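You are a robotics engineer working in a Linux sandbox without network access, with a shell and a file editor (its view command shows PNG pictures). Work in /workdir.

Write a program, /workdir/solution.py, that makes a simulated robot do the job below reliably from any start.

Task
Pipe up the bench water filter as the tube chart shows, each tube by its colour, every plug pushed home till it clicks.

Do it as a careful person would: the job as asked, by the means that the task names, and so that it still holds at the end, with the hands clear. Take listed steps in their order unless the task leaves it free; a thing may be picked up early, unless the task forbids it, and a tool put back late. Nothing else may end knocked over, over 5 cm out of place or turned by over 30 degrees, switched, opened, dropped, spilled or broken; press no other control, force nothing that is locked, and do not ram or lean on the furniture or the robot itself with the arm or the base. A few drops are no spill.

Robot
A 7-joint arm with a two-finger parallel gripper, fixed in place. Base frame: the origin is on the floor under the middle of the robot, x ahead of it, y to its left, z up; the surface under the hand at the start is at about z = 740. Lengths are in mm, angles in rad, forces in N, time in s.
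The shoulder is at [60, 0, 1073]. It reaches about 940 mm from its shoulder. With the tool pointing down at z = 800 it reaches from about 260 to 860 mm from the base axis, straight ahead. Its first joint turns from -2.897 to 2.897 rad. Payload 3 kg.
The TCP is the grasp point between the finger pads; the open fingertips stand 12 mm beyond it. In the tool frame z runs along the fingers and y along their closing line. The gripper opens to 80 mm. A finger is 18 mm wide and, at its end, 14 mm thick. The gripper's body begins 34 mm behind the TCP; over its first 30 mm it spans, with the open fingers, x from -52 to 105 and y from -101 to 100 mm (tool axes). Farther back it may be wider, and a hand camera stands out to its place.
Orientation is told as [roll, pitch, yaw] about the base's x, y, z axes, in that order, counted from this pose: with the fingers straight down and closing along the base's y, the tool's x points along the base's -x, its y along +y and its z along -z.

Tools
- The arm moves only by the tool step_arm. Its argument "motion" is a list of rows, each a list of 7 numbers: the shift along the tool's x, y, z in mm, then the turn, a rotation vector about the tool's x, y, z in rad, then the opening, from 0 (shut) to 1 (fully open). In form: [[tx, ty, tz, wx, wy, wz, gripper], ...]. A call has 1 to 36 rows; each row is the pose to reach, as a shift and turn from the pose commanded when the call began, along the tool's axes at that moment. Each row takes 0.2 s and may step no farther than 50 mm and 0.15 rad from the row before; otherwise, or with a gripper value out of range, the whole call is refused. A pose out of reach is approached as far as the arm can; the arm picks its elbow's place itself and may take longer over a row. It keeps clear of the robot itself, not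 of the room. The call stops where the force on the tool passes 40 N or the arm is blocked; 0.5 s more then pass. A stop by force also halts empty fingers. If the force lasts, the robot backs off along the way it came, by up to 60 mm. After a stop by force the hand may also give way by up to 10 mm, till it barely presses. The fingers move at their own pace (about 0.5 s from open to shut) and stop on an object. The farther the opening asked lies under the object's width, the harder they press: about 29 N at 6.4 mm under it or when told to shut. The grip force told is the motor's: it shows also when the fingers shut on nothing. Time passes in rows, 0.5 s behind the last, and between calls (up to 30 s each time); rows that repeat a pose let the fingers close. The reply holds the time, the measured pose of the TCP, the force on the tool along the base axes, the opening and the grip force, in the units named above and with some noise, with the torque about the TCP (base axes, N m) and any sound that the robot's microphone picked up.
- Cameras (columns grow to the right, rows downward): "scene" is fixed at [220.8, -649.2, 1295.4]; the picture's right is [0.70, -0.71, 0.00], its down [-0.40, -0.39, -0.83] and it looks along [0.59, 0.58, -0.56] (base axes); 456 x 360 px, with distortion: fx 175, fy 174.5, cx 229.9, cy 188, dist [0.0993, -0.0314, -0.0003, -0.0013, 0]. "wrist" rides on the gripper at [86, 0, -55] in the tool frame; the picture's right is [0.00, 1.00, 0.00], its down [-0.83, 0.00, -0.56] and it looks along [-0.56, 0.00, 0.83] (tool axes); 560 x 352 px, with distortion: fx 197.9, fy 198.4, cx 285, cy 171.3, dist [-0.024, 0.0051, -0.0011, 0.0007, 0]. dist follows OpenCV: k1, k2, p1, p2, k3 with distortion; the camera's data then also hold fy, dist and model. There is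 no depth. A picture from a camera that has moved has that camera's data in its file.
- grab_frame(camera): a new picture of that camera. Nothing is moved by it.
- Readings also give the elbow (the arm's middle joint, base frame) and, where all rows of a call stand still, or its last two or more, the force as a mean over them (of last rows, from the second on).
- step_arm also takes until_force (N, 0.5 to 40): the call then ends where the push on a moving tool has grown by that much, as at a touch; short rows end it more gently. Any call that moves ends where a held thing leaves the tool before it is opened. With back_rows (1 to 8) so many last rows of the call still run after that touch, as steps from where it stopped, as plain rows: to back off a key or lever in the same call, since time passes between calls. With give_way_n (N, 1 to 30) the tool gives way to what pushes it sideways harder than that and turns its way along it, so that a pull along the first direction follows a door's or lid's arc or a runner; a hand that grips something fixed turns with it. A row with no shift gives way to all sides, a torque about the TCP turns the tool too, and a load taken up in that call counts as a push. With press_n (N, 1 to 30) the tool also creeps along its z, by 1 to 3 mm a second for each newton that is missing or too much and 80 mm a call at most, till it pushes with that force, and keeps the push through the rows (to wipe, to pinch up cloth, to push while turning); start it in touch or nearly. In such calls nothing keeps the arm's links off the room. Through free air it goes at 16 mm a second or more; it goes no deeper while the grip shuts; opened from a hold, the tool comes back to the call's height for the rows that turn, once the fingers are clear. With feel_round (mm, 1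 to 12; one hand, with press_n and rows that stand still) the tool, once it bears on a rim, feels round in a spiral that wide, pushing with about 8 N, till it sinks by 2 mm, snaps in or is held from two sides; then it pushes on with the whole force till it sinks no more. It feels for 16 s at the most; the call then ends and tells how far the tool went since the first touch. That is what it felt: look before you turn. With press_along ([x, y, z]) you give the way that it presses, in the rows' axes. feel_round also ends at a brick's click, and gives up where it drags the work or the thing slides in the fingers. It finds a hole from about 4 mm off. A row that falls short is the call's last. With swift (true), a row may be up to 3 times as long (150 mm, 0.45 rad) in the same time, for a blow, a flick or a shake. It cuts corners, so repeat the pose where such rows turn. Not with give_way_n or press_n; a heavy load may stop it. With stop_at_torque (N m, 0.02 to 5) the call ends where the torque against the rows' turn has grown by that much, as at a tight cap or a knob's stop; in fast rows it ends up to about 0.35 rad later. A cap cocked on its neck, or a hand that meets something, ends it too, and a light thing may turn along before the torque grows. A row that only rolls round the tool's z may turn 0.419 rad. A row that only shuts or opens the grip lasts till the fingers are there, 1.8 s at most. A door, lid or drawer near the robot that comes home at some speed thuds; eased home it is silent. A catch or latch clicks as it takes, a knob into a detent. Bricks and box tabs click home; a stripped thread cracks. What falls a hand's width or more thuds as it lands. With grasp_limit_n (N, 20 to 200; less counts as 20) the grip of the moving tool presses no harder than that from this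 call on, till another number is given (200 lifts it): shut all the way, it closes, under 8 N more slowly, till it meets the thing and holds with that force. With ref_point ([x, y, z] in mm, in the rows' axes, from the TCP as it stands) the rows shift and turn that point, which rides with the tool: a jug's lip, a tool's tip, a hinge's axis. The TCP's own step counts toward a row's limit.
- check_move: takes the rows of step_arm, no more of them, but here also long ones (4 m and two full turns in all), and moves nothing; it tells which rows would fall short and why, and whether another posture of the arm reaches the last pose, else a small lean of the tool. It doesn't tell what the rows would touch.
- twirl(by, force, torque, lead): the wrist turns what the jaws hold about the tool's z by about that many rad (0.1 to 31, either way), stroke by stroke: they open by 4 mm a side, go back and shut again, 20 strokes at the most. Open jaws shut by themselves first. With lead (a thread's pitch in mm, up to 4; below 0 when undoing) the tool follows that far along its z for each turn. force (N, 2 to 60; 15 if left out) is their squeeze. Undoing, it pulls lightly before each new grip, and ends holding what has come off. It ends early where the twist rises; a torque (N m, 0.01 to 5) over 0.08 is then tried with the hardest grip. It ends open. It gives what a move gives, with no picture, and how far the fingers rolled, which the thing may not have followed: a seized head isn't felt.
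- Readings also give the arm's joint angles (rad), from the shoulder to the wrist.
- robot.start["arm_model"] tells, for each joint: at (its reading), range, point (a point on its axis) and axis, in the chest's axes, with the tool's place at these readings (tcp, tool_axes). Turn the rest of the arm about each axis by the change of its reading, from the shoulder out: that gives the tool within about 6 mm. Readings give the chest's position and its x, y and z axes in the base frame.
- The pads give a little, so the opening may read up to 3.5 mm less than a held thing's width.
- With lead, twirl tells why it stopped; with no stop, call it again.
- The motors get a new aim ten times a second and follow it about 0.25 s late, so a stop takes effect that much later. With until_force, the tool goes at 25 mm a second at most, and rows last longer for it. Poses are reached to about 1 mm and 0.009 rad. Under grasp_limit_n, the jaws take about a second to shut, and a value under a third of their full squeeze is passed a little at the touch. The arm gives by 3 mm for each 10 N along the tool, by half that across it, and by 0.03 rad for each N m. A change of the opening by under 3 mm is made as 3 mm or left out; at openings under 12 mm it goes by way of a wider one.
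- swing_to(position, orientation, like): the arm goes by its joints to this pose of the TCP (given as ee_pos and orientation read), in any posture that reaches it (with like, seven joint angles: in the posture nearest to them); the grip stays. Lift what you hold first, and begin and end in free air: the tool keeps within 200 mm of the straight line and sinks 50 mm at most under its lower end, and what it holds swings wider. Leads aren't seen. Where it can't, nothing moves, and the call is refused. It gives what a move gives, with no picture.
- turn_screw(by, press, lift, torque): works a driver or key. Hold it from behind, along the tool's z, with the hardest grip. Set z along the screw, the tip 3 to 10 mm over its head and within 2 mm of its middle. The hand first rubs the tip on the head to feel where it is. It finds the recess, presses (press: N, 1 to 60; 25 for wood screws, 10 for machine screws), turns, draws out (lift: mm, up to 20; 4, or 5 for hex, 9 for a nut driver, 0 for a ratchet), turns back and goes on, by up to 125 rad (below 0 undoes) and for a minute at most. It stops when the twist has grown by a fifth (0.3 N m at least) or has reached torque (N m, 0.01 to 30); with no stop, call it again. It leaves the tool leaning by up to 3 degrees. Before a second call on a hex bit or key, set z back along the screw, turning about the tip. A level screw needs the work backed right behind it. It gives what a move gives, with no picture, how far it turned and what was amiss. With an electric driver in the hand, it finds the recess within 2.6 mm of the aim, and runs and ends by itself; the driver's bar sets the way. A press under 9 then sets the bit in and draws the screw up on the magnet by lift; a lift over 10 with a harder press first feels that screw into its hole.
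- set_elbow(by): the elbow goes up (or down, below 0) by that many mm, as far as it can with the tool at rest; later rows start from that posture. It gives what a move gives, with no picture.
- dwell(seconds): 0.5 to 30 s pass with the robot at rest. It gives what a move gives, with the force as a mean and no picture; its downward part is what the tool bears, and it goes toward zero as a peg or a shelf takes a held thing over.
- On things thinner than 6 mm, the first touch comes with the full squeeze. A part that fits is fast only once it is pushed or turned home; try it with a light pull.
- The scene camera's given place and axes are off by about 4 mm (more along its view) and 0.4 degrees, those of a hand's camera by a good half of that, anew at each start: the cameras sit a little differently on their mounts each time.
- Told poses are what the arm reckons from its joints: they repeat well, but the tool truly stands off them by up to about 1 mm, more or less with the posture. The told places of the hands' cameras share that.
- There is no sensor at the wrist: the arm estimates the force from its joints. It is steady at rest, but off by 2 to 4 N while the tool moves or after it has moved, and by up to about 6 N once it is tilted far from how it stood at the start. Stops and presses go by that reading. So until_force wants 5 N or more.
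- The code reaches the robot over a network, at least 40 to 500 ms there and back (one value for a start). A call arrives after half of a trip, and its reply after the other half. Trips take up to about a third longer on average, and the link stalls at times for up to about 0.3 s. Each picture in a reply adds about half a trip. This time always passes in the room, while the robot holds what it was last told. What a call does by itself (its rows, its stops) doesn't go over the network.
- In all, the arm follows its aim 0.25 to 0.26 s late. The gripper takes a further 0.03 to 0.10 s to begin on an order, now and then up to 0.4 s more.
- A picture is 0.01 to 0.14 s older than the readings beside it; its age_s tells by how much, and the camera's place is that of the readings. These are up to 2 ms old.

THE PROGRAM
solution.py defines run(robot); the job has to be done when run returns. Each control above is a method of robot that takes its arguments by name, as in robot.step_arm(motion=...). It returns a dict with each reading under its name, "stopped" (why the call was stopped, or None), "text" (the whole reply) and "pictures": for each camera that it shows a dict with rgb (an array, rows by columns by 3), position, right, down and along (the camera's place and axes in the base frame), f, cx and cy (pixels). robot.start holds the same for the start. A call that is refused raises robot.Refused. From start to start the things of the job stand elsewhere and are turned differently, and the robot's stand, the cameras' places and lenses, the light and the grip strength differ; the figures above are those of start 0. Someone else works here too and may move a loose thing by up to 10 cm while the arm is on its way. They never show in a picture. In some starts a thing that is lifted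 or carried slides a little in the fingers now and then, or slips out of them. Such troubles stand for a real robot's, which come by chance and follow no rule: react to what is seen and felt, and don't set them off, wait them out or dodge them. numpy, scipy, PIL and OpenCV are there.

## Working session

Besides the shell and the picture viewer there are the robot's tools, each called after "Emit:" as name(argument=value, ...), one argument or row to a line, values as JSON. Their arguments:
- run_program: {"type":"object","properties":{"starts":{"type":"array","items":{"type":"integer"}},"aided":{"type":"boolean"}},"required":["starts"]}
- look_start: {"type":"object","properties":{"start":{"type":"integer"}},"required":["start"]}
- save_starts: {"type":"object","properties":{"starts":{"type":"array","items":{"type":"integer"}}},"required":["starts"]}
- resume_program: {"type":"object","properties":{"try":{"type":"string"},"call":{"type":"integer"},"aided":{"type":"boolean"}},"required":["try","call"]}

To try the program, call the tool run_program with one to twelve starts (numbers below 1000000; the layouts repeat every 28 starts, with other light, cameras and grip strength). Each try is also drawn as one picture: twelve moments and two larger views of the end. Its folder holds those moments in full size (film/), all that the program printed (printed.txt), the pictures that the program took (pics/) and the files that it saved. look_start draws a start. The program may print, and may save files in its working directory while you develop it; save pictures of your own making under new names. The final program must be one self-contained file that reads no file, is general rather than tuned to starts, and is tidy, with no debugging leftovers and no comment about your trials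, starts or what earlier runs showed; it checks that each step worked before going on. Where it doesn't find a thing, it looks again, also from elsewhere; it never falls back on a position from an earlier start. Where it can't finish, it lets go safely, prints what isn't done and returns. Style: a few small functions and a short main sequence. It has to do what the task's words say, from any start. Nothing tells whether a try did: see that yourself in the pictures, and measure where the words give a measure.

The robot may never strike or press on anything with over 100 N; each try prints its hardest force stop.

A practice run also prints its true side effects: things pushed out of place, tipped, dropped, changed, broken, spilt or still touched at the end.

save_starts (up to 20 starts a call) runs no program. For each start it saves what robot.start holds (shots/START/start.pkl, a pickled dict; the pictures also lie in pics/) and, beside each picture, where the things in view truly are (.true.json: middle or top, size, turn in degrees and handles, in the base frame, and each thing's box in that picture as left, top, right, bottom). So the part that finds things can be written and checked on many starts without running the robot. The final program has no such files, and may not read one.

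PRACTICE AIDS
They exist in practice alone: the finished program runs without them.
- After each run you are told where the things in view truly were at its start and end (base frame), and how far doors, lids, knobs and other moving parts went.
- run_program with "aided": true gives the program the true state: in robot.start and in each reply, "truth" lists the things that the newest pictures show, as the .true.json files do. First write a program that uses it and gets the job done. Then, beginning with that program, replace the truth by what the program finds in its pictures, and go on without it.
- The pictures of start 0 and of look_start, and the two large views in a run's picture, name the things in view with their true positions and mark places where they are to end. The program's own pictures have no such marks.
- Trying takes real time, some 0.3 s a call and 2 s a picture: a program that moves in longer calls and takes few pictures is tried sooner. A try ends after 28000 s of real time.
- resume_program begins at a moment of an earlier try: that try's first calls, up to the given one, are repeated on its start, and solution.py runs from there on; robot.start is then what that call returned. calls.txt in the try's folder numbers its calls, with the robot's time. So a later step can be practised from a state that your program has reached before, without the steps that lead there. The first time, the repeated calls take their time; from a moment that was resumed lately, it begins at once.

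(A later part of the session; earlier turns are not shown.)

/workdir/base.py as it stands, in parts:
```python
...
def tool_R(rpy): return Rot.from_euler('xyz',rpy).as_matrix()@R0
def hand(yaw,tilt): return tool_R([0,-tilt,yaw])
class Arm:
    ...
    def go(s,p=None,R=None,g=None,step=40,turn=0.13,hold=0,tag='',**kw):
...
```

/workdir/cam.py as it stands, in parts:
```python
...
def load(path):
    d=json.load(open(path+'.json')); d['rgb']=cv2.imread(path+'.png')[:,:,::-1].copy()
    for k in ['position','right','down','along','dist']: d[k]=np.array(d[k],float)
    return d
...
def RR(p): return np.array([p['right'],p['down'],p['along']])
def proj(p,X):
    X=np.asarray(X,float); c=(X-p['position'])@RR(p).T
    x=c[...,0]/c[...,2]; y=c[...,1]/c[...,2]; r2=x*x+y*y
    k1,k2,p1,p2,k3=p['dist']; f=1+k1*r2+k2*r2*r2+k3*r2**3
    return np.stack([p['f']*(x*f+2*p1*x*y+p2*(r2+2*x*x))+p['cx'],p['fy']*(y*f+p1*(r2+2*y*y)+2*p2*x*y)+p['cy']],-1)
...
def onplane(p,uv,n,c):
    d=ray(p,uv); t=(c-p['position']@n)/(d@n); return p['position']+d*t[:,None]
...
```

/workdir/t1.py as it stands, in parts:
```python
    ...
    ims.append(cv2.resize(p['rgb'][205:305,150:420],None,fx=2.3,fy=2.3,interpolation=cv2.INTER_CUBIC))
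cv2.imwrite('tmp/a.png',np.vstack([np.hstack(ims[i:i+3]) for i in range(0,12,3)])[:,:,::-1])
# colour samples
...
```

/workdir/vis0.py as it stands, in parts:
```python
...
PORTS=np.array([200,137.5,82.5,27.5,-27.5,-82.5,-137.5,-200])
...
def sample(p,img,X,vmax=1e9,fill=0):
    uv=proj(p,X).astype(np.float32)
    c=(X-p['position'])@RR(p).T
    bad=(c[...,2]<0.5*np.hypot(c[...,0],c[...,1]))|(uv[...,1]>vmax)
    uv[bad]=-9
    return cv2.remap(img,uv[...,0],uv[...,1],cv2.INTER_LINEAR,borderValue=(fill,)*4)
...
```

Emit:
run_program(
  starts=[12,13,14,15,16,17,18,19,20,21,22,25],
  aided=true,
)

```text
start 12: the program ran to its end; ended at 21 s after 18 calls; force stops 0; side effects: none; picture: runs/008_start12/film.png
truly, at the start (base frame, mm): red tube middle [259.0, 407.0, 744.0]; red tube plug middle [320.0, 497.0, 748.0], turned -64.0 degrees; red tube plug middle [368.0, 398.0, 748.0], turned -64.0 degrees; yellow tube middle [467.0, 150.0, 746.0]; yellow tube plug middle [493.0, 252.0, 748.0], turned -46.0 degrees; yellow tube plug middle [563.0, 193.0, 748.0], turned -36.0 degrees; green tube middle [520.0, 91.0, 744.0]; green tube plug middle [525.0, 202.0, 748.0], turned -32.0 degrees; green tube plug middle [616.0, 141.0, 748.0], turned -32.0 degrees; blue tube middle [762.0, -15.0, 744.0]; blue tube plug middle [729.0, 89.0, 748.0], turned -13.0 degrees; blue tube plug middle [836.0, 65.0, 748.0], turned -12.0 degrees
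truly, at the end (base frame, mm): red tube middle [259.0, 407.0, 744.0]; red tube plug middle [320.0, 497.0, 748.0], turned -64.0 degrees; red tube plug middle [368.0, 398.0, 748.0], turned -64.0 degrees; yellow tube middle [467.0, 150.0, 746.0]; yellow tube plug middle [493.0, 252.0, 748.0], turned -46.0 degrees; yellow tube plug middle [563.0, 193.0, 748.0], turned -36.0 degrees; green tube middle [520.0, 91.0, 744.0]; green tube plug middle [525.0, 202.0, 748.0], turned -32.0 degrees; green tube plug middle [616.0, 141.0, 748.0], turned -32.0 degrees; blue tube middle [762.0, -15.0, 744.0]; blue tube plug middle [729.0, 89.0, 748.0], turned -13.0 degrees; blue tube plug middle [836.0, 65.0, 748.0], turned -12.0 degrees; tube chart middle [906.0, 476.0, 903.0], turned -47.0 degrees

start 13: the program ran to its end; ended at 29 s after 18 calls; force stops 0; side effects: none; picture: runs/008_start13/film.png
truly, at the start (base frame, mm): red tube middle [235.0, 519.0, 744.0]; red tube plug middle [344.0, 528.0, 748.0], turned -55.0 degrees; yellow tube middle [363.0, 379.0, 744.0]; yellow tube plug middle [429.0, 467.0, 748.0], turned -68.0 degrees; yellow tube plug middle [471.0, 365.0, 748.0], turned -68.0 degrees; green tube middle [530.0, 191.0, 747.0]; green tube plug middle [470.0, 271.0, 748.0], turned 6.0 degrees; green tube plug middle [537.0, 293.0, 748.0], turned 26.0 degrees; blue tube middle [577.0, 107.0, 744.0]; blue tube plug middle [641.0, 186.0, 748.0], turned -71.0 degrees; blue tube plug middle [683.0, 111.0, 748.0], turned -59.0 degrees
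truly, at the end (base frame, mm): red tube middle [235.0, 519.0, 744.0]; red tube plug middle [344.0, 528.0, 748.0], turned -55.0 degrees; yellow tube middle [363.0, 379.0, 744.0]; yellow tube plug middle [429.0, 467.0, 748.0], turned -68.0 degrees; yellow tube plug middle [471.0, 365.0, 748.0], turned -68.0 degrees; green tube middle [530.0, 191.0, 747.0]; green tube plug middle [537.0, 293.0, 748.0], turned 26.0 degrees; blue tube middle [577.0, 107.0, 744.0]; blue tube plug middle [641.0, 186.0, 748.0], turned -71.0 degrees; blue tube plug middle [683.0, 111.0, 748.0], turned -59.0 degrees; tube chart middle [707.0, 724.0, 903.0], turned -37.0 degrees

start 14: the program ran to its end; ended at 21 s after 18 calls; force stops 0; side effects: none; picture: runs/008_start14/film.png
truly, at the start (base frame, mm): red tube middle [342.0, 195.0, 744.0]; red tube plug middle [311.0, 300.0, 749.0], turned -14.0 degrees; red tube plug middle [418.0, 273.0, 748.0], turned -14.0 degrees; yellow tube middle [354.0, 334.0, 745.0]; yellow tube plug middle [403.0, 427.0, 748.0], turned -60.0 degrees; yellow tube plug middle [459.0, 333.0, 748.0], turned -59.0 degrees; green tube middle [507.0, 93.0, 744.0]; green tube plug middle [492.0, 201.0, 748.0], turned -23.0 degrees; green tube plug middle [594.0, 159.0, 748.0], turned -23.0 degrees; blue tube middle [642.0, 33.0, 744.0]; blue tube plug middle [687.0, 132.0, 748.0], turned -55.0 degrees
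truly, at the end (base frame, mm): red tube middle [342.0, 195.0, 744.0]; red tube plug middle [311.0, 300.0, 749.0], turned -14.0 degrees; red tube plug middle [418.0, 273.0, 748.0], turned -14.0 degrees; yellow tube middle [354.0, 334.0, 745.0]; yellow tube plug middle [403.0, 427.0, 748.0], turned -60.0 degrees; yellow tube plug middle [459.0, 333.0, 748.0], turned -59.0 degrees; green tube middle [507.0, 93.0, 744.0]; green tube plug middle [492.0, 201.0, 748.0], turned -23.0 degrees; blue tube middle [642.0, 33.0, 744.0]; tube chart middle [780.0, 522.0, 903.0], turned -49.0 degrees

start 15: the program ran to its end; ended at 27 s after 18 calls; force stops 0; side effects: none; picture: runs/008_start15/film.png
truly, at the start (base frame, mm): red tube middle [255.0, 423.0, 744.0]; red tube plug middle [324.0, 507.0, 748.0], turned -69.0 degrees; red tube plug middle [363.0, 404.0, 748.0], turned -69.0 degrees; yellow tube middle [384.0, 217.0, 744.0]; yellow tube plug middle [401.0, 326.0, 748.0], turned -39.0 degrees; yellow tube plug middle [486.0, 256.0, 748.0], turned -39.0 degrees; green tube middle [536.0, 138.0, 744.0]; green tube plug middle [558.0, 245.0, 748.0], turned -42.0 degrees; green tube plug middle [640.0, 172.0, 748.0], turned -42.0 degrees; blue tube middle [471.0, 62.0, 745.0]; blue tube plug middle [540.0, 150.0, 749.0], turned -68.0 degrees; blue tube plug middle [579.0, 42.0, 748.0], turned -69.0 degrees
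truly, at the end (base frame, mm): red tube middle [255.0, 423.0, 744.0]; red tube plug middle [324.0, 507.0, 748.0], turned -69.0 degrees; red tube plug middle [363.0, 404.0, 748.0], turned -69.0 degrees; yellow tube middle [384.0, 217.0, 744.0]; yellow tube plug middle [401.0, 326.0, 748.0], turned -39.0 degrees; yellow tube plug middle [486.0, 256.0, 748.0], turned -39.0 degrees; green tube middle [536.0, 138.0, 744.0]; green tube plug middle [558.0, 245.0, 748.0], turned -42.0 degrees; blue tube middle [471.0, 62.0, 745.0]; tube chart middle [716.0, 594.0, 903.0], turned -35.0 degrees

start 16: the program ran to its end; ended at 25 s after 18 calls; force stops 0; side effects: none; picture: runs/008_start16/film.png
truly, at the start (base frame, mm): red tube middle [290.0, 341.0, 744.0]; red tube plug middle [312.0, 449.0, 748.0], turned -42.0 degrees; red tube plug middle [394.0, 375.0, 748.0], turned -42.0 degrees; yellow tube middle [541.0, 147.0, 746.0]; yellow tube plug middle [497.0, 244.0, 748.0], turned -7.0 degrees; green tube middle [561.0, 130.0, 744.0]; green tube plug middle [565.0, 240.0, 748.0], turned -32.0 degrees; blue tube middle [737.0, 17.0, 744.0]; blue tube plug middle [731.0, 127.0, 748.0], turned -27.0 degrees; blue tube plug middle [829.0, 77.0, 748.0], turned -27.0 degrees
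truly, at the end (base frame, mm): red tube middle [290.0, 341.0, 744.0]; red tube plug middle [394.0, 375.0, 748.0], turned -42.0 degrees; yellow tube middle [541.0, 147.0, 746.0]; yellow tube plug middle [597.0, 238.0, 748.0], turned -1.0 degrees; green tube middle [561.0, 130.0, 744.0]; green tube plug middle [565.0, 240.0, 748.0], turned -32.0 degrees; blue tube middle [737.0, 17.0, 744.0]; blue tube plug middle [731.0, 127.0, 748.0], turned -27.0 degrees; blue tube plug middle [829.0, 77.0, 748.0], turned -27.0 degrees; tube chart middle [794.0, 576.0, 903.0], turned -42.0 degrees

start 17: the program ran to its end; ended at 27 s after 18 calls; force stops 0; side effects: none; picture: runs/008_start17/film.png
truly, at the start (base frame, mm): red tube middle [285.0, 467.0, 744.0]; red tube plug middle [358.0, 548.0, 748.0], turned -72.0 degrees; red tube plug middle [392.0, 443.0, 748.0], turned -72.0 degrees; yellow tube middle [454.0, 224.0, 746.0]; yellow tube plug middle [500.0, 317.0, 748.0], turned -57.0 degrees; yellow tube plug middle [554.0, 252.0, 748.0], turned -44.0 degrees; green tube middle [456.0, 288.0, 744.0]; green tube plug middle [481.0, 393.0, 748.0], turned -45.0 degrees; green tube plug middle [562.0, 319.0, 748.0], turned -44.0 degrees; blue tube middle [676.0, 40.0, 744.0]; blue tube plug middle [665.0, 148.0, 748.0], turned -24.0 degrees; blue tube plug middle [765.0, 103.0, 748.0], turned -24.0 degrees
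truly, at the end (base frame, mm): red tube middle [285.0, 467.0, 744.0]; red tube plug middle [358.0, 548.0, 748.0], turned -72.0 degrees; red tube plug middle [392.0, 443.0, 748.0], turned -72.0 degrees; yellow tube middle [454.0, 224.0, 746.0]; yellow tube plug middle [500.0, 317.0, 748.0], turned -57.0 degrees; yellow tube plug middle [554.0, 252.0, 748.0], turned -44.0 degrees; green tube middle [456.0, 288.0, 744.0]; green tube plug middle [481.0, 393.0, 748.0], turned -45.0 degrees; green tube plug middle [562.0, 319.0, 748.0], turned -44.0 degrees; blue tube middle [676.0, 40.0, 744.0]; tube chart middle [846.0, 531.0, 903.0], turned -52.0 degrees

start 18: the program ran to its end; ended at 20 s after 18 calls; force stops 0; side effects: none; picture: runs/008_start18/film.png
truly, at the start (base frame, mm): red tube middle [278.0, 336.0, 744.0]; red tube plug middle [294.0, 444.0, 748.0], turned -39.0 degrees; red tube plug middle [380.0, 375.0, 748.0], turned -39.0 degrees; yellow tube middle [305.0, 220.0, 745.0]; yellow tube plug middle [276.0, 330.0, 749.0], turned -15.0 degrees; yellow tube plug middle [399.0, 288.0, 748.0], turned -26.0 degrees; green tube middle [418.0, 148.0, 744.0]; green tube plug middle [436.0, 256.0, 748.0], turned -40.0 degrees; green tube plug middle [521.0, 186.0, 748.0], turned -40.0 degrees; blue tube middle [558.0, 2.0, 744.0]; blue tube plug middle [557.0, 112.0, 748.0], turned -30.0 degrees; blue tube plug middle [652.0, 57.0, 748.0], turned -30.0 degrees
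truly, at the end (base frame, mm): red tube middle [278.0, 336.0, 744.0]; red tube plug middle [294.0, 444.0, 748.0], turned -39.0 degrees; red tube plug middle [380.0, 375.0, 748.0], turned -39.0 degrees; yellow tube middle [305.0, 220.0, 745.0]; yellow tube plug middle [276.0, 330.0, 749.0], turned -15.0 degrees; yellow tube plug middle [399.0, 288.0, 748.0], turned -26.0 degrees; green tube middle [418.0, 148.0, 744.0]; green tube plug middle [436.0, 256.0, 748.0], turned -40.0 degrees; blue tube middle [558.0, 2.0, 744.0]; blue tube plug middle [557.0, 112.0, 748.0], turned -30.0 degrees; blue tube plug middle [652.0, 57.0, 748.0], turned -30.0 degrees; tube chart middle [781.0, 457.0, 903.0], turned -48.0 degrees

start 19: the program ran to its end; ended at 23 s after 18 calls; force stops 0; side effects: none; picture: runs/008_start19/film.png
truly, at the start (base frame, mm): red tube middle [293.0, 224.0, 743.0]; red tube plug middle [373.0, 298.0, 748.0], turned -17.0 degrees; yellow tube middle [322.0, 362.0, 745.0]; yellow tube plug middle [385.0, 447.0, 748.0], turned -65.0 degrees; yellow tube plug middle [431.0, 347.0, 748.0], turned -65.0 degrees; green tube middle [477.0, 126.0, 744.0]; green tube plug middle [477.0, 235.0, 748.0], turned -31.0 degrees; green tube plug middle [572.0, 179.0, 748.0], turned -30.0 degrees; blue tube middle [563.0, 29.0, 744.0]; blue tube plug middle [604.0, 131.0, 748.0], turned -52.0 degrees; blue tube plug middle [671.0, 44.0, 748.0], turned -52.0 degrees
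truly, at the end (base frame, mm): red tube middle [293.0, 224.0, 743.0]; yellow tube middle [322.0, 362.0, 745.0]; yellow tube plug middle [385.0, 447.0, 748.0], turned -65.0 degrees; yellow tube plug middle [431.0, 347.0, 748.0], turned -65.0 degrees; green tube middle [477.0, 126.0, 744.0]; green tube plug middle [477.0, 235.0, 748.0], turned -31.0 degrees; blue tube middle [563.0, 29.0, 744.0]; tube chart middle [849.0, 463.0, 903.0], turned -54.0 degrees

start 20: the program ran to its end; ended at 22 s after 18 calls; force stops 0; side effects: none; picture: runs/008_start20/film.png
truly, at the start (base frame, mm): red tube middle [243.0, 393.0, 744.0]; red tube plug middle [313.0, 477.0, 748.0], turned -70.0 degrees; red tube plug middle [350.0, 374.0, 748.0], turned -70.0 degrees; yellow tube middle [410.0, 157.0, 746.0]; yellow tube plug middle [481.0, 227.0, 748.0], turned -76.0 degrees; yellow tube plug middle [510.0, 166.0, 748.0], turned -55.0 degrees; green tube middle [404.0, 176.0, 744.0]; green tube plug middle [414.0, 286.0, 748.0], turned -36.0 degrees; green tube plug middle [510.0, 217.0, 748.0], turned -40.0 degrees; blue tube middle [597.0, 28.0, 744.0]; blue tube plug middle [671.0, 109.0, 748.0], turned -72.0 degrees; blue tube plug middle [704.0, 5.0, 748.0], turned -72.0 degrees
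truly, at the end (base frame, mm): red tube middle [243.0, 393.0, 744.0]; red tube plug middle [313.0, 477.0, 748.0], turned -70.0 degrees; red tube plug middle [350.0, 374.0, 748.0], turned -70.0 degrees; yellow tube middle [410.0, 157.0, 746.0]; yellow tube plug middle [481.0, 227.0, 748.0], turned -76.0 degrees; yellow tube plug middle [510.0, 166.0, 748.0], turned -55.0 degrees; green tube middle [404.0, 176.0, 744.0]; green tube plug middle [414.0, 286.0, 748.0], turned -36.0 degrees; green tube plug middle [510.0, 217.0, 748.0], turned -40.0 degrees; blue tube middle [597.0, 28.0, 744.0]; blue tube plug middle [671.0, 109.0, 748.0], turned -72.0 degrees; blue tube plug middle [704.0, 5.0, 748.0], turned -72.0 degrees; tube chart middle [761.0, 572.0, 903.0], turned -46.0 degrees

start 21: the program ran to its end; ended at 23 s after 18 calls; force stops 0; side effects: none; picture: runs/008_start21/film.png
truly, at the start (base frame, mm): red tube middle [392.0, 60.0, 745.0]; red tube plug middle [471.0, 142.0, 748.0], turned -72.0 degrees; red tube plug middle [495.0, 24.0, 749.0], turned -78.0 degrees; yellow tube middle [498.0, 26.0, 744.0]; yellow tube plug middle [591.0, 81.0, 748.0], turned -91.0 degrees; yellow tube plug middle [595.0, -30.0, 748.0], turned -91.0 degrees; green tube middle [457.0, -107.0, 744.0]; green tube plug middle [560.0, -69.0, 748.0], turned -100.0 degrees; green tube plug middle [541.0, -177.0, 748.0], turned -100.0 degrees; blue tube middle [462.0, -374.0, 744.0]; blue tube plug middle [515.0, -278.0, 748.0], turned -59.0 degrees; blue tube plug middle [571.0, -373.0, 748.0], turned -59.0 degrees
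truly, at the end (base frame, mm): red tube middle [392.0, 60.0, 745.0]; red tube plug middle [495.0, 24.0, 749.0], turned -78.0 degrees; yellow tube middle [498.0, 26.0, 744.0]; yellow tube plug middle [591.0, 81.0, 748.0], turned -91.0 degrees; yellow tube plug middle [595.0, -30.0, 748.0], turned -91.0 degrees; green tube middle [457.0, -107.0, 744.0]; green tube plug middle [560.0, -69.0, 748.0], turned -100.0 degrees; green tube plug middle [541.0, -177.0, 748.0], turned -100.0 degrees; blue tube middle [462.0, -374.0, 744.0]; blue tube plug middle [515.0, -278.0, 748.0], turned -59.0 degrees; blue tube plug middle [571.0, -373.0, 748.0], turned -59.0 degrees; tube chart middle [955.0, -40.0, 903.0], turned -91.0 degrees

start 22: the program ran to its end; ended at 20 s after 18 calls; force stops 0; side effects: none; picture: runs/008_start22/film.png
truly, at the start (base frame, mm): red tube middle [362.0, 129.0, 745.0]; red tube plug middle [480.0, 166.0, 748.0], turned -100.0 degrees; red tube plug middle [410.0, 18.0, 749.0], turned -127.0 degrees; yellow tube middle [414.0, 21.0, 744.0]; yellow tube plug middle [480.0, 111.0, 748.0], turned -67.0 degrees; yellow tube plug middle [526.0, -7.0, 748.0], turned -76.0 degrees; green tube middle [409.0, -117.0, 744.0]; green tube plug middle [502.0, -60.0, 748.0], turned -89.0 degrees; green tube plug middle [505.0, -170.0, 748.0], turned -89.0 degrees; blue tube middle [514.0, -358.0, 744.0]; blue tube plug middle [589.0, -278.0, 748.0], turned -73.0 degrees; blue tube plug middle [620.0, -383.0, 748.0], turned -73.0 degrees
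truly, at the end (base frame, mm): red tube middle [362.0, 129.0, 745.0]; red tube plug middle [480.0, 166.0, 748.0], turned -100.0 degrees; red tube plug middle [410.0, 18.0, 749.0], turned -127.0 degrees; yellow tube middle [414.0, 21.0, 744.0]; yellow tube plug middle [480.0, 111.0, 748.0], turned -67.0 degrees; yellow tube plug middle [526.0, -7.0, 748.0], turned -76.0 degrees; green tube middle [409.0, -117.0, 744.0]; green tube plug middle [502.0, -60.0, 748.0], turned -89.0 degrees; green tube plug middle [505.0, -170.0, 748.0], turned -89.0 degrees; blue tube middle [514.0, -358.0, 744.0]; blue tube plug middle [589.0, -278.0, 748.0], turned -73.0 degrees; blue tube plug middle [620.0, -383.0, 748.0], turned -73.0 degrees; tube chart middle [963.0, -108.0, 903.0], turned -85.0 degrees

start 25: the program ran to its end; ended at 22 s after 18 calls; force stops 0; side effects: none; picture: runs/008_start25/film.png
truly, at the start (base frame, mm): red tube middle [240.0, 266.0, 744.0]; red tube plug middle [195.0, 365.0, 748.0], turned -6.0 degrees; red tube plug middle [305.0, 354.0, 748.0], turned -6.0 degrees; yellow tube middle [371.0, 137.0, 744.0]; yellow tube plug middle [403.0, 240.0, 748.0], turned -46.0 degrees; yellow tube plug middle [467.0, 175.0, 748.0], turned -37.0 degrees; green tube middle [412.0, 165.0, 746.0]; green tube plug middle [515.0, 224.0, 748.0], turned -89.0 degrees; green tube plug middle [495.0, 81.0, 749.0], turned -105.0 degrees; blue tube middle [569.0, 21.0, 744.0]; blue tube plug middle [647.0, 98.0, 748.0], turned -76.0 degrees; blue tube plug middle [675.0, -9.0, 748.0], turned -76.0 degrees
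truly, at the end (base frame, mm): red tube middle [240.0, 266.0, 744.0]; red tube plug middle [195.0, 365.0, 748.0], turned -6.0 degrees; red tube plug middle [305.0, 354.0, 748.0], turned -6.0 degrees; yellow tube middle [371.0, 137.0, 744.0]; yellow tube plug middle [403.0, 240.0, 748.0], turned -46.0 degrees; yellow tube plug middle [467.0, 175.0, 748.0], turned -37.0 degrees; green tube middle [412.0, 165.0, 746.0]; green tube plug middle [515.0, 224.0, 748.0], turned -89.0 degrees; green tube plug middle [495.0, 81.0, 749.0], turned -105.0 degrees; blue tube middle [569.0, 21.0, 744.0]; blue tube plug middle [647.0, 98.0, 748.0], turned -76.0 degrees; blue tube plug middle [675.0, -9.0, 748.0], turned -76.0 degrees; tube chart middle [805.0, 480.0, 903.0], turned -52.0 degrees
```

View /workdir/tmp/b.png

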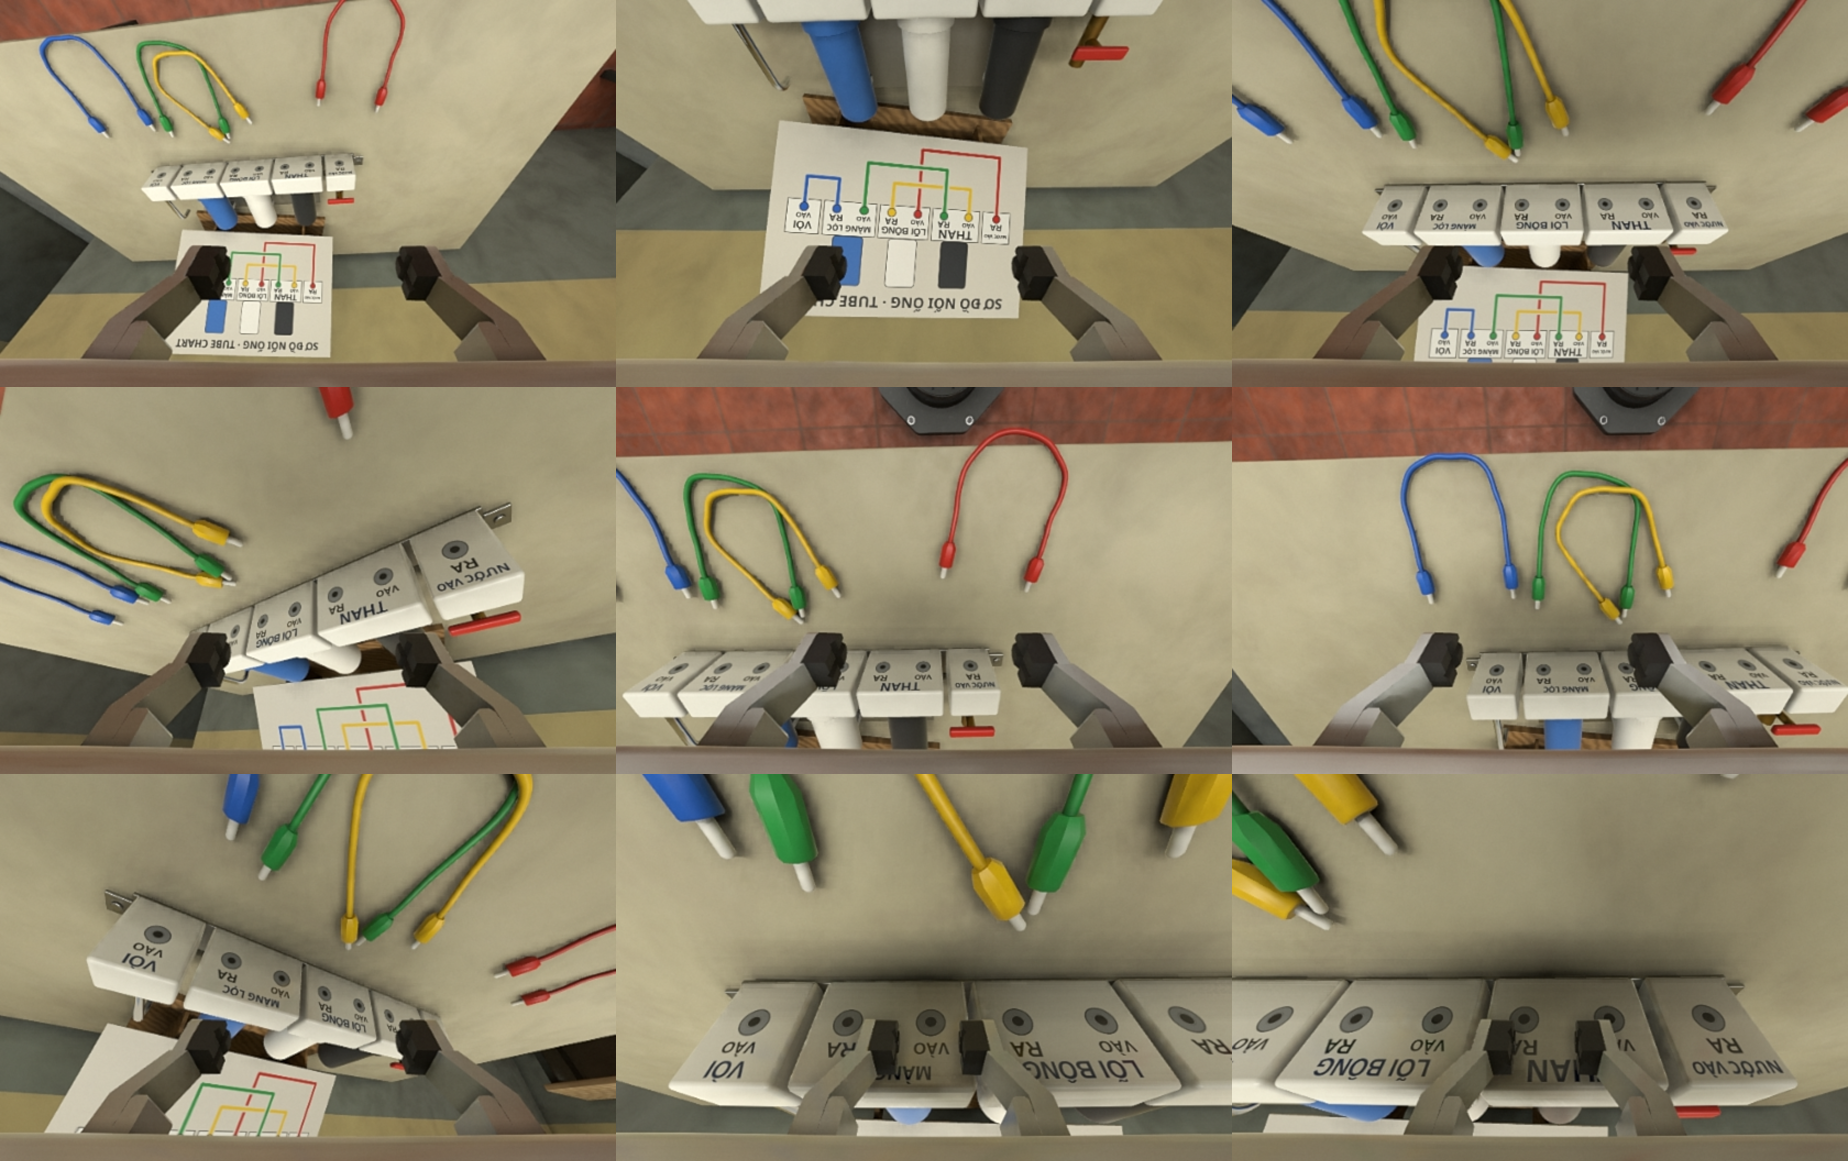

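```bash
cd /workdir; cat > t3.py <<'E'
from vis0 import *
from base import tool_R
import pickle,glob,sys
from scipy.optimize import least_squares
from scipy.spatial.transform import Rotation as Rot
def fw(F,a,b,h):
    x,y,yaw,z=F
    return np.stack(np.broadcast_arrays(x+a*np.cos(yaw)-b*np.sin(yaw),y+a*np.sin(yaw)+b*np.cos(yaw),z+h+0*a),-1)
k=np.arange(-28,29)*.5; r=np.hypot(k[:,None],k[None,:])
TM=cv2.GaussianBlur(np.where(r<3.6,0.15,np.where(r<9.5,0.55,1)).astype(np.float32),(0,0),2)
def fix(p,c):
    R=RR(p); q=dict(p); q['position']=p['position']+c[:3]@R
    q['right'],q['down'],q['along']=Rot.from_rotvec(c[3:]).as_matrix()@R
    return q
def ports(p,F,win):
    g=p['rgb'].astype(np.float32).mean(2); out=[]
    k=np.arange(-2*(win+14),2*(win+14)+1)*.5
    for i,b in enumerate(PORTS):
        X=fw(F,0,b+k[None,:],40+k[:,None])
        uv=proj(p,fw(F,0,b,40))
        if not(15<uv[0]<545 and 10<uv[1]<315): continue
        n=cv2.matchTemplate(sample(p,g,X),TM,cv2.TM_CCOEFF_NORMED)
        _,m,_,(j,ii)=cv2.minMaxLoc(n)
        if m<0.75 or not(0<j<n.shape[1]-1 and 0<ii<n.shape[0]-1): continue
        par=lambda a,b,c:(a-c)/(2*(a-2*b+c))
        dj=j+par(*n[ii,j-1:j+2]); di=ii+par(*n[ii-1:ii+2,j])
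        out.append((i,proj(p,fw(F,0,b+dj*.5-win,40+di*.5-win)),m))
    return out
def ba(views,obs,F,c,freez=False):
    def res(x):
        r=[(proj(fix(v,x[4:]),fw(x[:4],0,PORTS[i],40))-uv)/0.3 for v,o in zip(views,obs) for i,uv,m in o]
        return np.r_[np.ravel(r),x[4:7]/2,x[7:]/0.004,(x[3]-740)/(10 if freez else .5)]
    s=least_squares(res,np.r_[F,c],loss='soft_l1',x_scale=[1,1,.003,1,1,1,1,.003,.003,.003])
    return s.x[:4],s.x[4:],s.fun[:-7].reshape(-1,2)*.3
if __name__=='__main__':
  RES={};db=[[] for i in range(8)]
  for f in sorted(glob.glob('runs/00[78]*/survey.pkl'),key=lambda f:int(f.split('start')[1].split('/')[0])):
    S=pickle.load(open(f,'rb')); s=int(f.split('start')[1].split('/')[0])
    F=np.r_[S['coarse'][1:],740]; c=np.zeros(6); F0=F.copy()
    o=ports(S['v1'],F,20); n0=len(o)
    F,c,r=ba([S['v1']],[o],F,c)
    names=['v1','v2','v3','n1','n2','t1','t2']
    for it in range(2):
        V=[S[n] for n in names]; O=[ports(fix(v,c),F,6) for v in V]
        F,c,r=ba(V,O,F,c,True)
    for v,o in zip(V,O):
        for i,uv,m in o:
            n=np.array([np.cos(F[2]),np.sin(F[2]),0]); X=onplane(fix(v,c),uv,n,n[:2]@F[:2])[0]
            db[i].append((X[:2]-F[:2])@[-n[1],n[0]])
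    Rt=tool_R(S['v1']['pose'][1]); q=fix(S['v1'],c)
    print(s,n0,[len(o) for o in O],'%.2f'%min(m for o in O for _,_,m in o),np.round(F[[0,1,3]],1),round(np.degrees(F[2]),2),np.round(F[:2]-F0[:2]),'c',np.round(c[:3],1),np.round(np.degrees(c[3:]),2),'rms %.2f'%r.std(),'cam',np.round(Rt.T@(q['position']-S['v1']['pose'][0]),1))
    RES[s]=(F,c,f)
  print([round(float(np.median(x)),2) for x in db])
  pickle.dump(RES,open('tmp/res.pkl','wb'))
E
python3 t3.py
```

```text
0 8 [8, 6, 6, 6, 4, 6, 6] 0.93 [626.6 -47.6 740.3] 0.17 [-8. -3.] c [ 1.1  0.  -0.4] [ 0.23  0.23 -0.24] rms 0.34 cam [ 86.6   2.4 -55.5]
1 8 [8, 6, 6, 6, 5, 6, 6] 0.79 [585.9 445.2 740.9] 44.91 [ -9. -10.] c [-0.7  0.5 -2.2] [-0.05  0.06 -0.15] rms 0.42 cam [ 86.1   0.9 -57.4]
2 8 [8, 6, 6, 5, 4, 6, 6] 0.89 [550.  336.5 739.6] 45.14 [ 0. -3.] c [-0.9  1.  -3. ] [ 0.17 -0.02  0.23] rms 0.38 cam [ 87.1  -1.8 -58.2]
3 8 [8, 6, 6, 6, 4, 6, 6] 0.77 [584.7 443.4 740.1] 45.12 [-5. -7.] c [-1.7  2.   0.5] [ 0.08 -0.14  0.07] rms 0.43 cam [ 83.8  -3.8 -55.9]
4 8 [8, 6, 6, 6, 4, 6, 6] 0.91 [582.9 304.4 740.2] 44.99 [ -7. -11.] c [2.  1.7 0.8] [0.08 0.18 0.09] rms 0.32 cam [ 83.4   3.9 -55.6]
5 8 [8, 5, 6, 6, 4, 6, 6] 0.91 [478.6 338.7 740.6] 44.92 [ -6. -11.] c [-0.5  0.5 -4. ] [ 0.17  0.11 -0.16] rms 0.32 cam [ 88.4   1.2 -58.9]
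6 8 [8, 6, 6, 3, 6, 6, 6] 0.94 [549.4 407.9 740. ] 45.1 [-11.  -7.] c [-0.  -0.5  1.4] [ 0.2  -0.15 -0.06] rms 0.33 cam [ 85.9  -1.7 -54. ]
7 8 [8, 6, 6, 6, 6, 6, 6] 0.76 [516.  374.4 740.1] 45.02 [-4. -6.] c [0.4 0.3 4.6] [ 0.1  -0.04 -0.15] rms 0.50 cam [ 80.9   0.1 -51.1]
8 8 [8, 6, 6, 6, 4, 6, 6] 0.92 [443.3 372.2 740.6] 45.07 [-2. -8.] c [ 0.9  0.9 -1.8] [ 0.04  0.37 -0.01] rms 0.27 cam [ 86.6  -0.5 -57.5]
9 8 [8, 6, 6, 6, 5, 6, 6] 0.76 [511.9 372.7 739.7] 44.83 [-8. -7.] c [ 2.4  0.5 -0.1] [0.06 0.22 0.21] rms 0.52 cam [ 86.8   2.5 -56.1]
10 8 [8, 6, 6, 4, 6, 7, 6] 0.90 [514.5 369.9 740.3] 44.95 [-6. -0.] c [ 1.6 -0.6  1.5] [ 0.03 -0.07 -0.02] rms 0.37 cam [ 86.1   0.5 -54.1]
11 8 [8, 6, 6, 6, 4, 6, 6] 0.91 [583.7 231.7 740.2] 45.03 [ -6. -13.] c [-0.7  0.4  2.6] [0.17 0.05 0.07] rms 0.31 cam [ 84.8   0.2 -53.5]
12 8 [8, 6, 6, 6, 4, 6, 6] 0.78 [586.  304.3 739.8] 45.02 [-4. -6.] c [ 1.1  1.1 -0.6] [ 0.02  0.16 -0.3 ] rms 0.36 cam [ 83.6   1.1 -55.8]
13 8 [8, 6, 6, 6, 5, 6, 6] 0.80 [550.9 407.7 740. ] 45.01 [ -9. -12.] c [-0.7 -2.2  0.9] [-0.05 -0.24 -0.05] rms 0.40 cam [ 86.6  -2.6 -53.3]
14 8 [8, 6, 7, 6, 5, 6, 6] 0.77 [585.  303.8 739.9] 45.12 [-5. -6.] c [ 1.3 -1.6 -2. ] [ 0.27  0.1  -0.04] rms 0.39 cam [ 86.5   1.9 -55.4]
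15 8 [8, 6, 6, 6, 5, 6, 6] 0.76 [585.6 304.7 740.5] 44.96 [ -9. -10.] c [-1.  -0.9  0.9] [ 0.01 -0.1   0.13] rms 0.43 cam [ 84.   -0.2 -53.4]
16 8 [8, 6, 6, 6, 5, 6, 6] 0.85 [623.3 340.1 741.8] 45.07 [ -7. -10.] c [-1.1  1.4 -1. ] [ 0.09 -0.26 -0.03] rms 0.41 cam [ 82.9  -1.3 -55.9]
17 8 [8, 6, 6, 4, 6, 6, 6] 0.85 [586.1 374.6 739.7] 44.93 [-9. -5.] c [1.1 1.1 0.4] [ 0.12 -0.1   0.19] rms 0.31 cam [ 82.8   1.1 -55. ]
18 8 [8, 6, 6, 3, 6, 6, 6] 0.87 [481.3 338.9 740.6] 44.98 [-14.  -6.] c [-0.8  0.3  1.7] [-0.06  0.06 -0.15] rms 0.30 cam [ 82.7  -0.9 -53.3]
19 8 [8, 6, 6, 4, 6, 6, 6] 0.86 [550.4 339.2 739.8] 45.05 [-5. -1.] c [-0.5  2.2 -1.3] [ 0.13 -0.   -0.09] rms 0.32 cam [ 82.8  -1.1 -57.1]
20 8 [8, 6, 6, 6, 4, 6, 6] 0.90 [587.  301.7 739.7] 45.09 [-3. -8.] c [-1.6  1.9 -1.5] [-0.   -0.19 -0.02] rms 0.31 cam [ 84.1  -2.6 -57.2]
21 8 [8, 6, 6, 6, 4, 6, 6] 0.93 [626.7 -48.1 740.9] -0.05 [-13.  -3.] c [ 0.4 -3.8 -2.3] [ 0.21  0.13 -0.1 ] rms 0.32 cam [ 90.7   2.2 -54.9]
22 8 [8, 6, 7, 6, 6, 6, 6] 0.76 [630.  -49.5 740.5] 0.01 [-15.   1.] c [-0.1 -1.5 -3.2] [ 0.11 -0.11  0.14] rms 0.43 cam [ 86.7   0.3 -56.3]
25 8 [8, 6, 6, 4, 6, 6, 6] 0.92 [513.6 300.9 740.1] 44.92 [-6. -4.] c [ 1.3 -1.  -1.9] [ 0.05 -0.12  0.06] rms 0.32 cam [ 89.4   1.3 -57.1]
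[200.02, 137.05, 82.98, 27.03, -27.05, -83.04, -137.09, -200.01]
```

```bash
cd /workdir; sed -i 's/^PORTS=.*/PORTS=np.array([200,137,83,27,-27,-83,-137,-200.])/' vis0.py; python3 t3.py | cut -c1-200 | awk '{print $1,$(NF-5),$(NF-4),$(NF-3),$(NF-2),$(NF-1),$NF}' | head -8; cat > t4.py <<'E'
from t3 import *
RES=pickle.load(open('tmp/res.pkl','rb'))
ims=[]
for s,(F,c,f) in RES.items():
    S=pickle.load(open(f,'rb'))
    X=fw(F,np.arange(20,-340,-1.6)[:,None],np.arange(480,-480,-1.6)[None,:],8)
    o1=sample(fix(S['t1'],c),S['t1']['rgb'],X); o2=sample(fix(S['t2'],c),S['t2']['rgb'],X)
    o=np.hstack([o1[:,:300],o2[:,300:]])
    for b,col in zip(PORTS,'rygrygbb'): cv2.circle(o,(int((480-b)/1.6),12),5,dict(r=(255,0,0),y=(255,255,0),g=(0,200,0),b=(0,0,255))[col],-1)
    cv2.putText(o,str(s),(5,25),0,.8,(255,255,255),2)
    ims.append(o)
cv2.imwrite('tmp/a.png',np.vstack([np.hstack(ims[i:i+3]) for i in range(0,24,3)])[:,:,::-1])
E
python3 t4.py
```

```text
0 0.23 cam [ 86.4 2.4 -55.8]
1 0.39 cam [ 86.1 1. -57.5]
2 0.27 cam [ 86.9 -1.7 -58.4]
3 0.37 cam [ 83.7 -3.9 -56.1]
4 0.13 cam [ 83.2 3.9 -55.8]
5 0.16 cam [ 88.2 1.2 -59.2]
6 0.15 cam [ 85.7 -1.7 -54.1]
7 0.47 cam [ 80.8 0. -51.2]
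```

View /workdir/tmp/a.png

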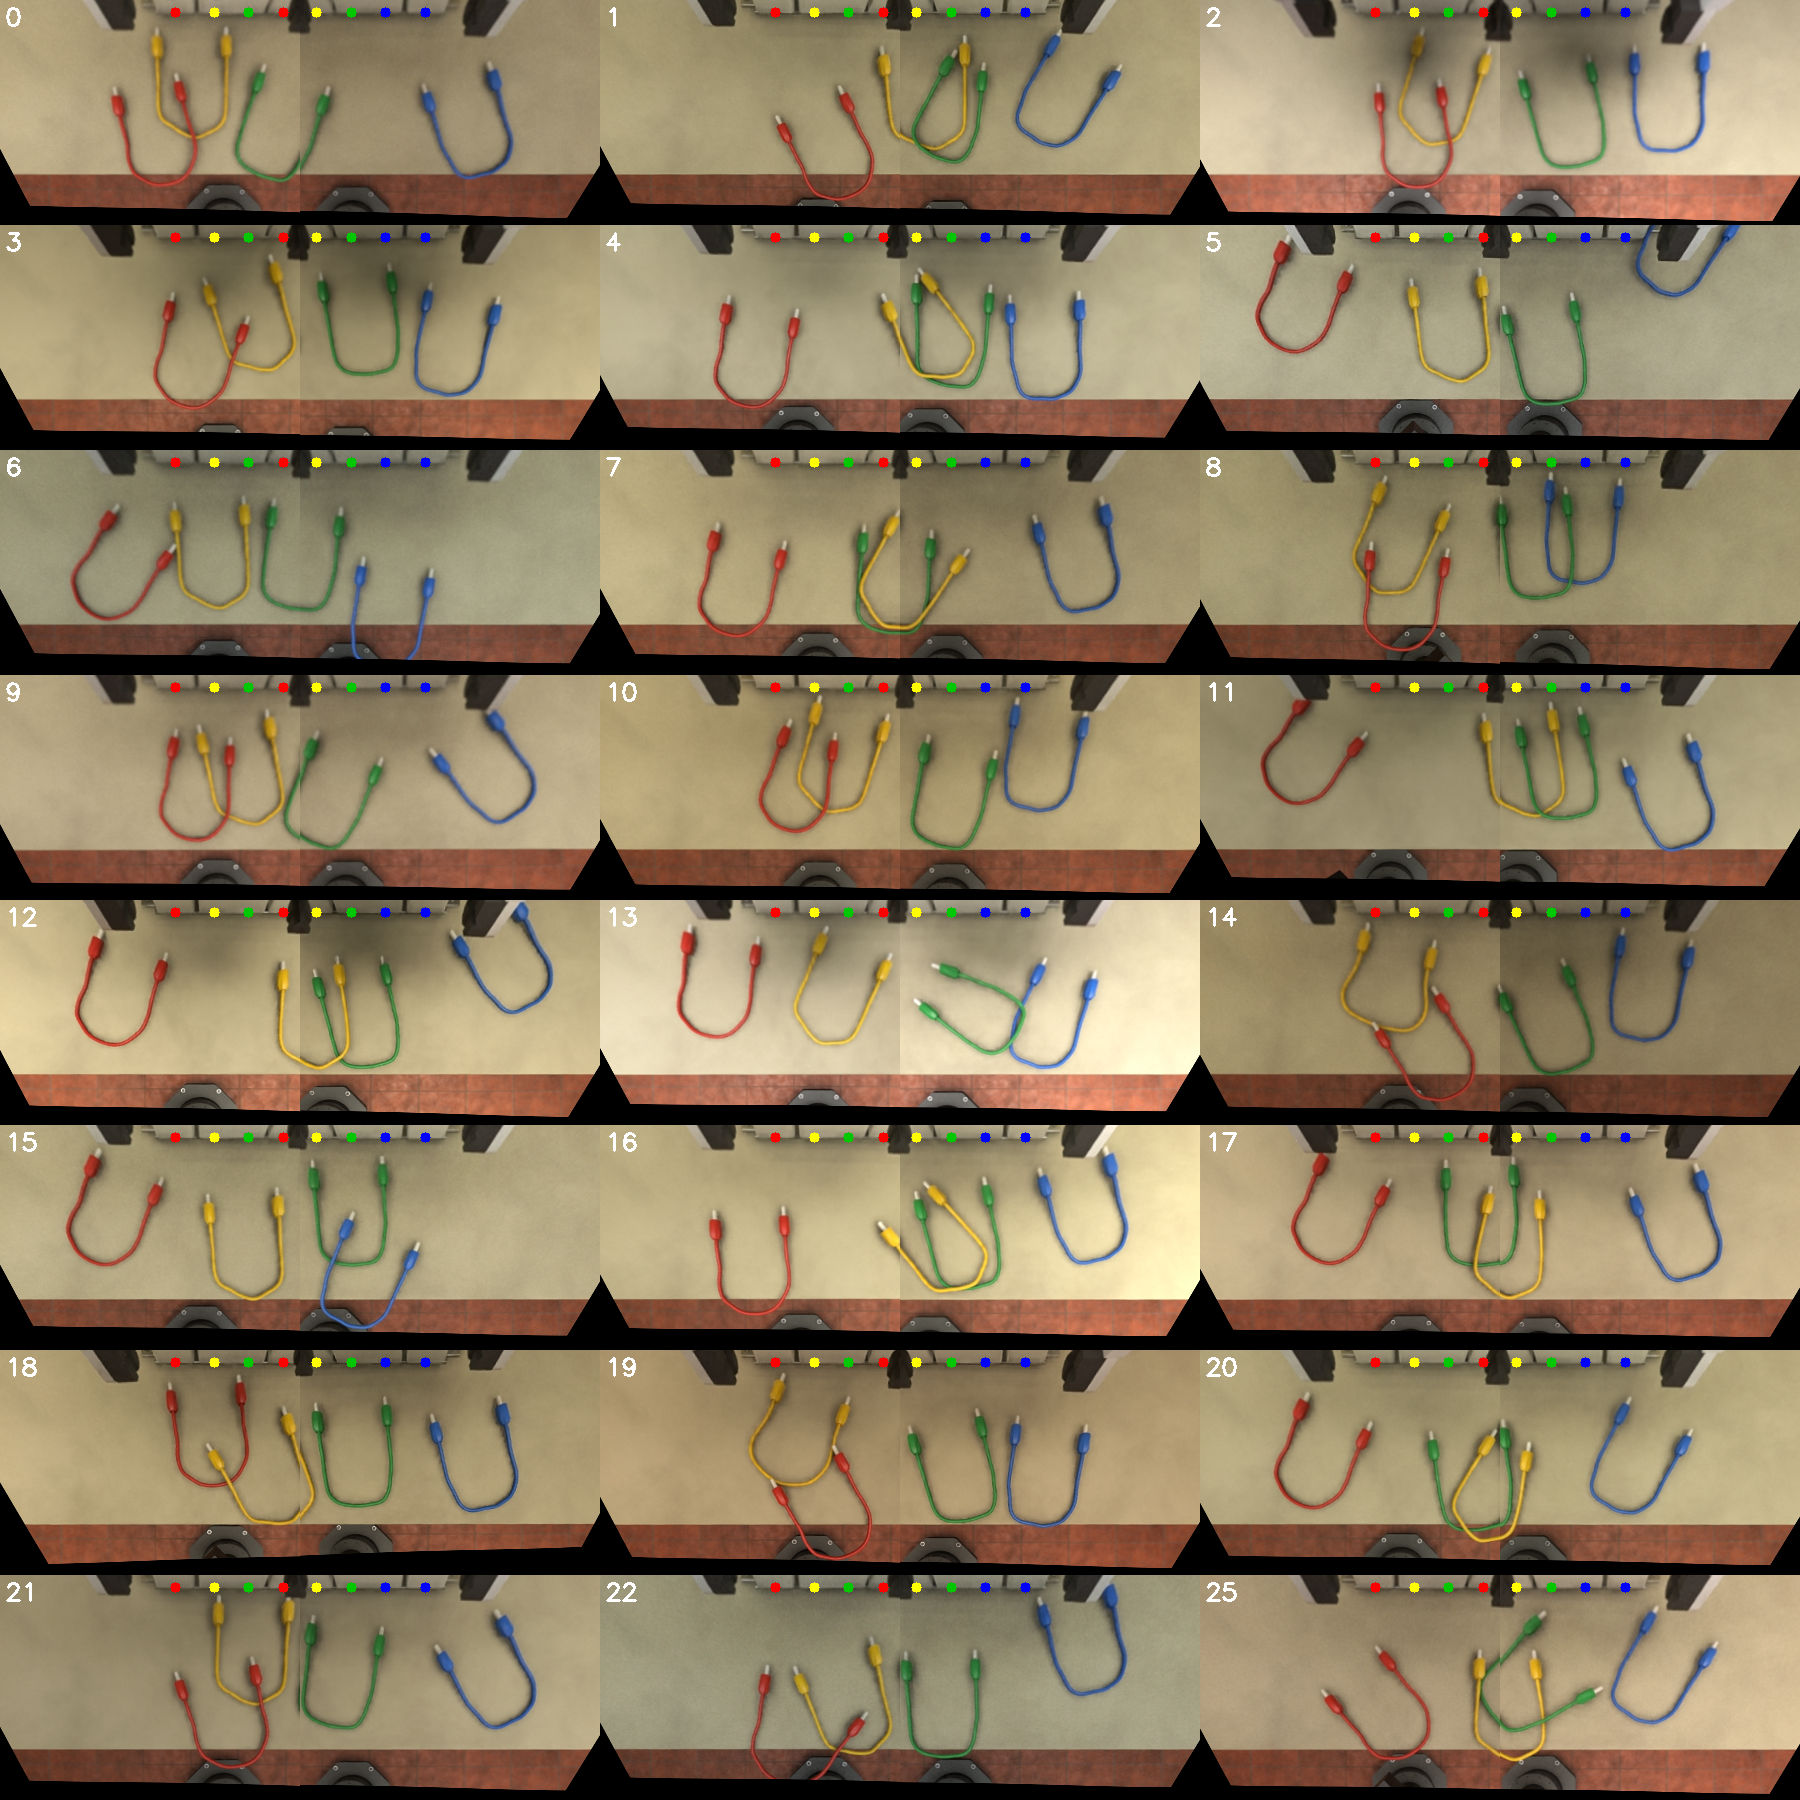

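```bash
cd /workdir; python3 - <<'E'
import cv2
a=cv2.imread('runs/007_start5/pics/'+sorted(f for f in __import__('os').listdir('runs/007_start5/pics') if f.endswith('wrist.png'))[6])
b=cv2.imread('runs/007_start5/pics/'+sorted(f for f in __import__('os').listdir('runs/007_start5/pics') if f.endswith('wrist.png'))[7])
c=cv2.imread('shots/3/pics/000_scene.png')[40:216,250:456];d=cv2.imread('shots/1/pics/000_scene.png')[20:196,150:356]
r=lambda x,s:cv2.resize(x,None,fx=s,fy=s,interpolation=cv2.INTER_CUBIC)
cv2.imwrite('tmp/a.png',cv2.vconcat([r(cv2.hconcat([a[130:330,60:340],b[130:330,120:400]])[::-1,::-1],3),cv2.resize(cv2.hconcat([c,d]),(1680,718))]))
E
cat base.py > solution.py; cat >> solution.py <<'E'
def run(robot):
    a=Arm(robot)
    out=[]
    for tilt in (0,15,22):
      for yaw in (0,15,30,45,60,90,-15,-30,-45,-60,-90):
        R=hand(np.radians(yaw),np.radians(tilt))
        x0=627-{0:70,15:85,30:105,45:120,60:125,90:125}[abs(yaw)]
        a.go([x0,-140,830],R,g=0.3,step=30)
        a.go([x0,-140,770],R,step=15)
        a.go([x0,-140,762],R,until_force=6,step=4)
        o=a.go([610,-140,762],R,until_force=6,step=4)
        out.append((tilt,yaw,round(627-a.p[0],1),o['ee_pos'][2]))
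        a.go([x0,-140,762],R,step=15)
        a.go([x0,-140,830],R,step=30)
    print(out)
E
```

```text
(no output)
```

Emit:
run_program(
  starts=[0],
  aided=true,
)

```text
start 0: the program ran to its end; ended at 308 s after 198 calls; force stops 1, the hardest at 40 N; side effects: none; picture: runs/009_start0/film.png
truly, at the start (base frame, mm): red tube middle [405.0, 173.0, 746.0]; red tube plug middle [486.0, 243.0, 748.0], turned -80.0 degrees; red tube plug middle [508.0, 144.0, 749.0], turned -75.0 degrees; yellow tube middle [485.0, 123.0, 744.0]; yellow tube plug middle [579.0, 179.0, 748.0], turned -89.0 degrees; yellow tube plug middle [580.0, 69.0, 748.0], turned -89.0 degrees; green tube middle [415.0, -6.0, 744.0]; green tube plug middle [523.0, 16.0, 748.0], turned -109.0 degrees; green tube plug middle [487.0, -89.0, 748.0], turned -109.0 degrees; blue tube middle [419.0, -336.0, 744.0]; blue tube plug middle [491.0, -253.0, 748.0], turned -71.0 degrees; blue tube plug middle [526.0, -358.0, 748.0], turned -71.0 degrees
truly, at the end (base frame, mm): red tube middle [405.0, 173.0, 746.0]; yellow tube middle [485.0, 123.0, 744.0]; green tube middle [415.0, -6.0, 744.0]; green tube plug middle [487.0, -89.0, 748.0], turned -109.0 degrees; blue tube middle [419.0, -336.0, 744.0]; blue tube plug middle [491.0, -253.0, 748.0], turned -71.0 degrees; blue tube plug middle [526.0, -358.0, 748.0], turned -71.0 degrees
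[(0, 0, np.float64(50.6), 762.2), (0, 15, np.float64(52.8), 762.4), (0, 30, np.float64(62.0), 761.8), (0, 45, np.float64(80.9), 761.6), (0, 60, np.float64(92.5), 762.3), (0, 90, np.float64(98.8), 762.3), (0, -15, np.float64(52.7), 761.8), (0, -30, np.float64(62.1), 762.2), (0, -45, np.float64(79.7), 761.8), (0, -60, np.float64(91.4), 761.9), (0, -90, np.float64(100.4), 761.4), (15, 0, np.float64(37.2), 762.6), (15, 15, np.float64(39.6), 762.6), (15, 30, np.float64(51.3), 762.4), (15, 45, np.float64(70.6), 762.4), (15, 60, np.float64(86.0), 762.7), (15, 90, np.float64(98.9), 762.3), (15, -15, np.float64(39.7), 762.0), (15, -30, np.float64(51.2), 762.4), (15, -45, np.float64(69.9), 762.4), (15, -60, np.float64(85.8), 761.8), (15, -90, np.float64(99.7), 761.9), (22, 0, np.float64(20.9), 762.4), (22, 15, np.float64(23.2), 763.1), (22, 30, np.float64(45.4), 762.3), (22, 45, np.float64(66.4), 762.0), (22, 60, np.float64(83.4), 762.2), (22, 90, np.float64(98.7), 762.8), (22, -15, np.float64(25.2), 762.5), (22, -30, np.float64(46.7), 761.9), (22, -45, np.float64(65.8), 762.1), (22, -60, np.float64(83.3), 762.0), (22, -90, np.float64(100.4), 762.2)]
```

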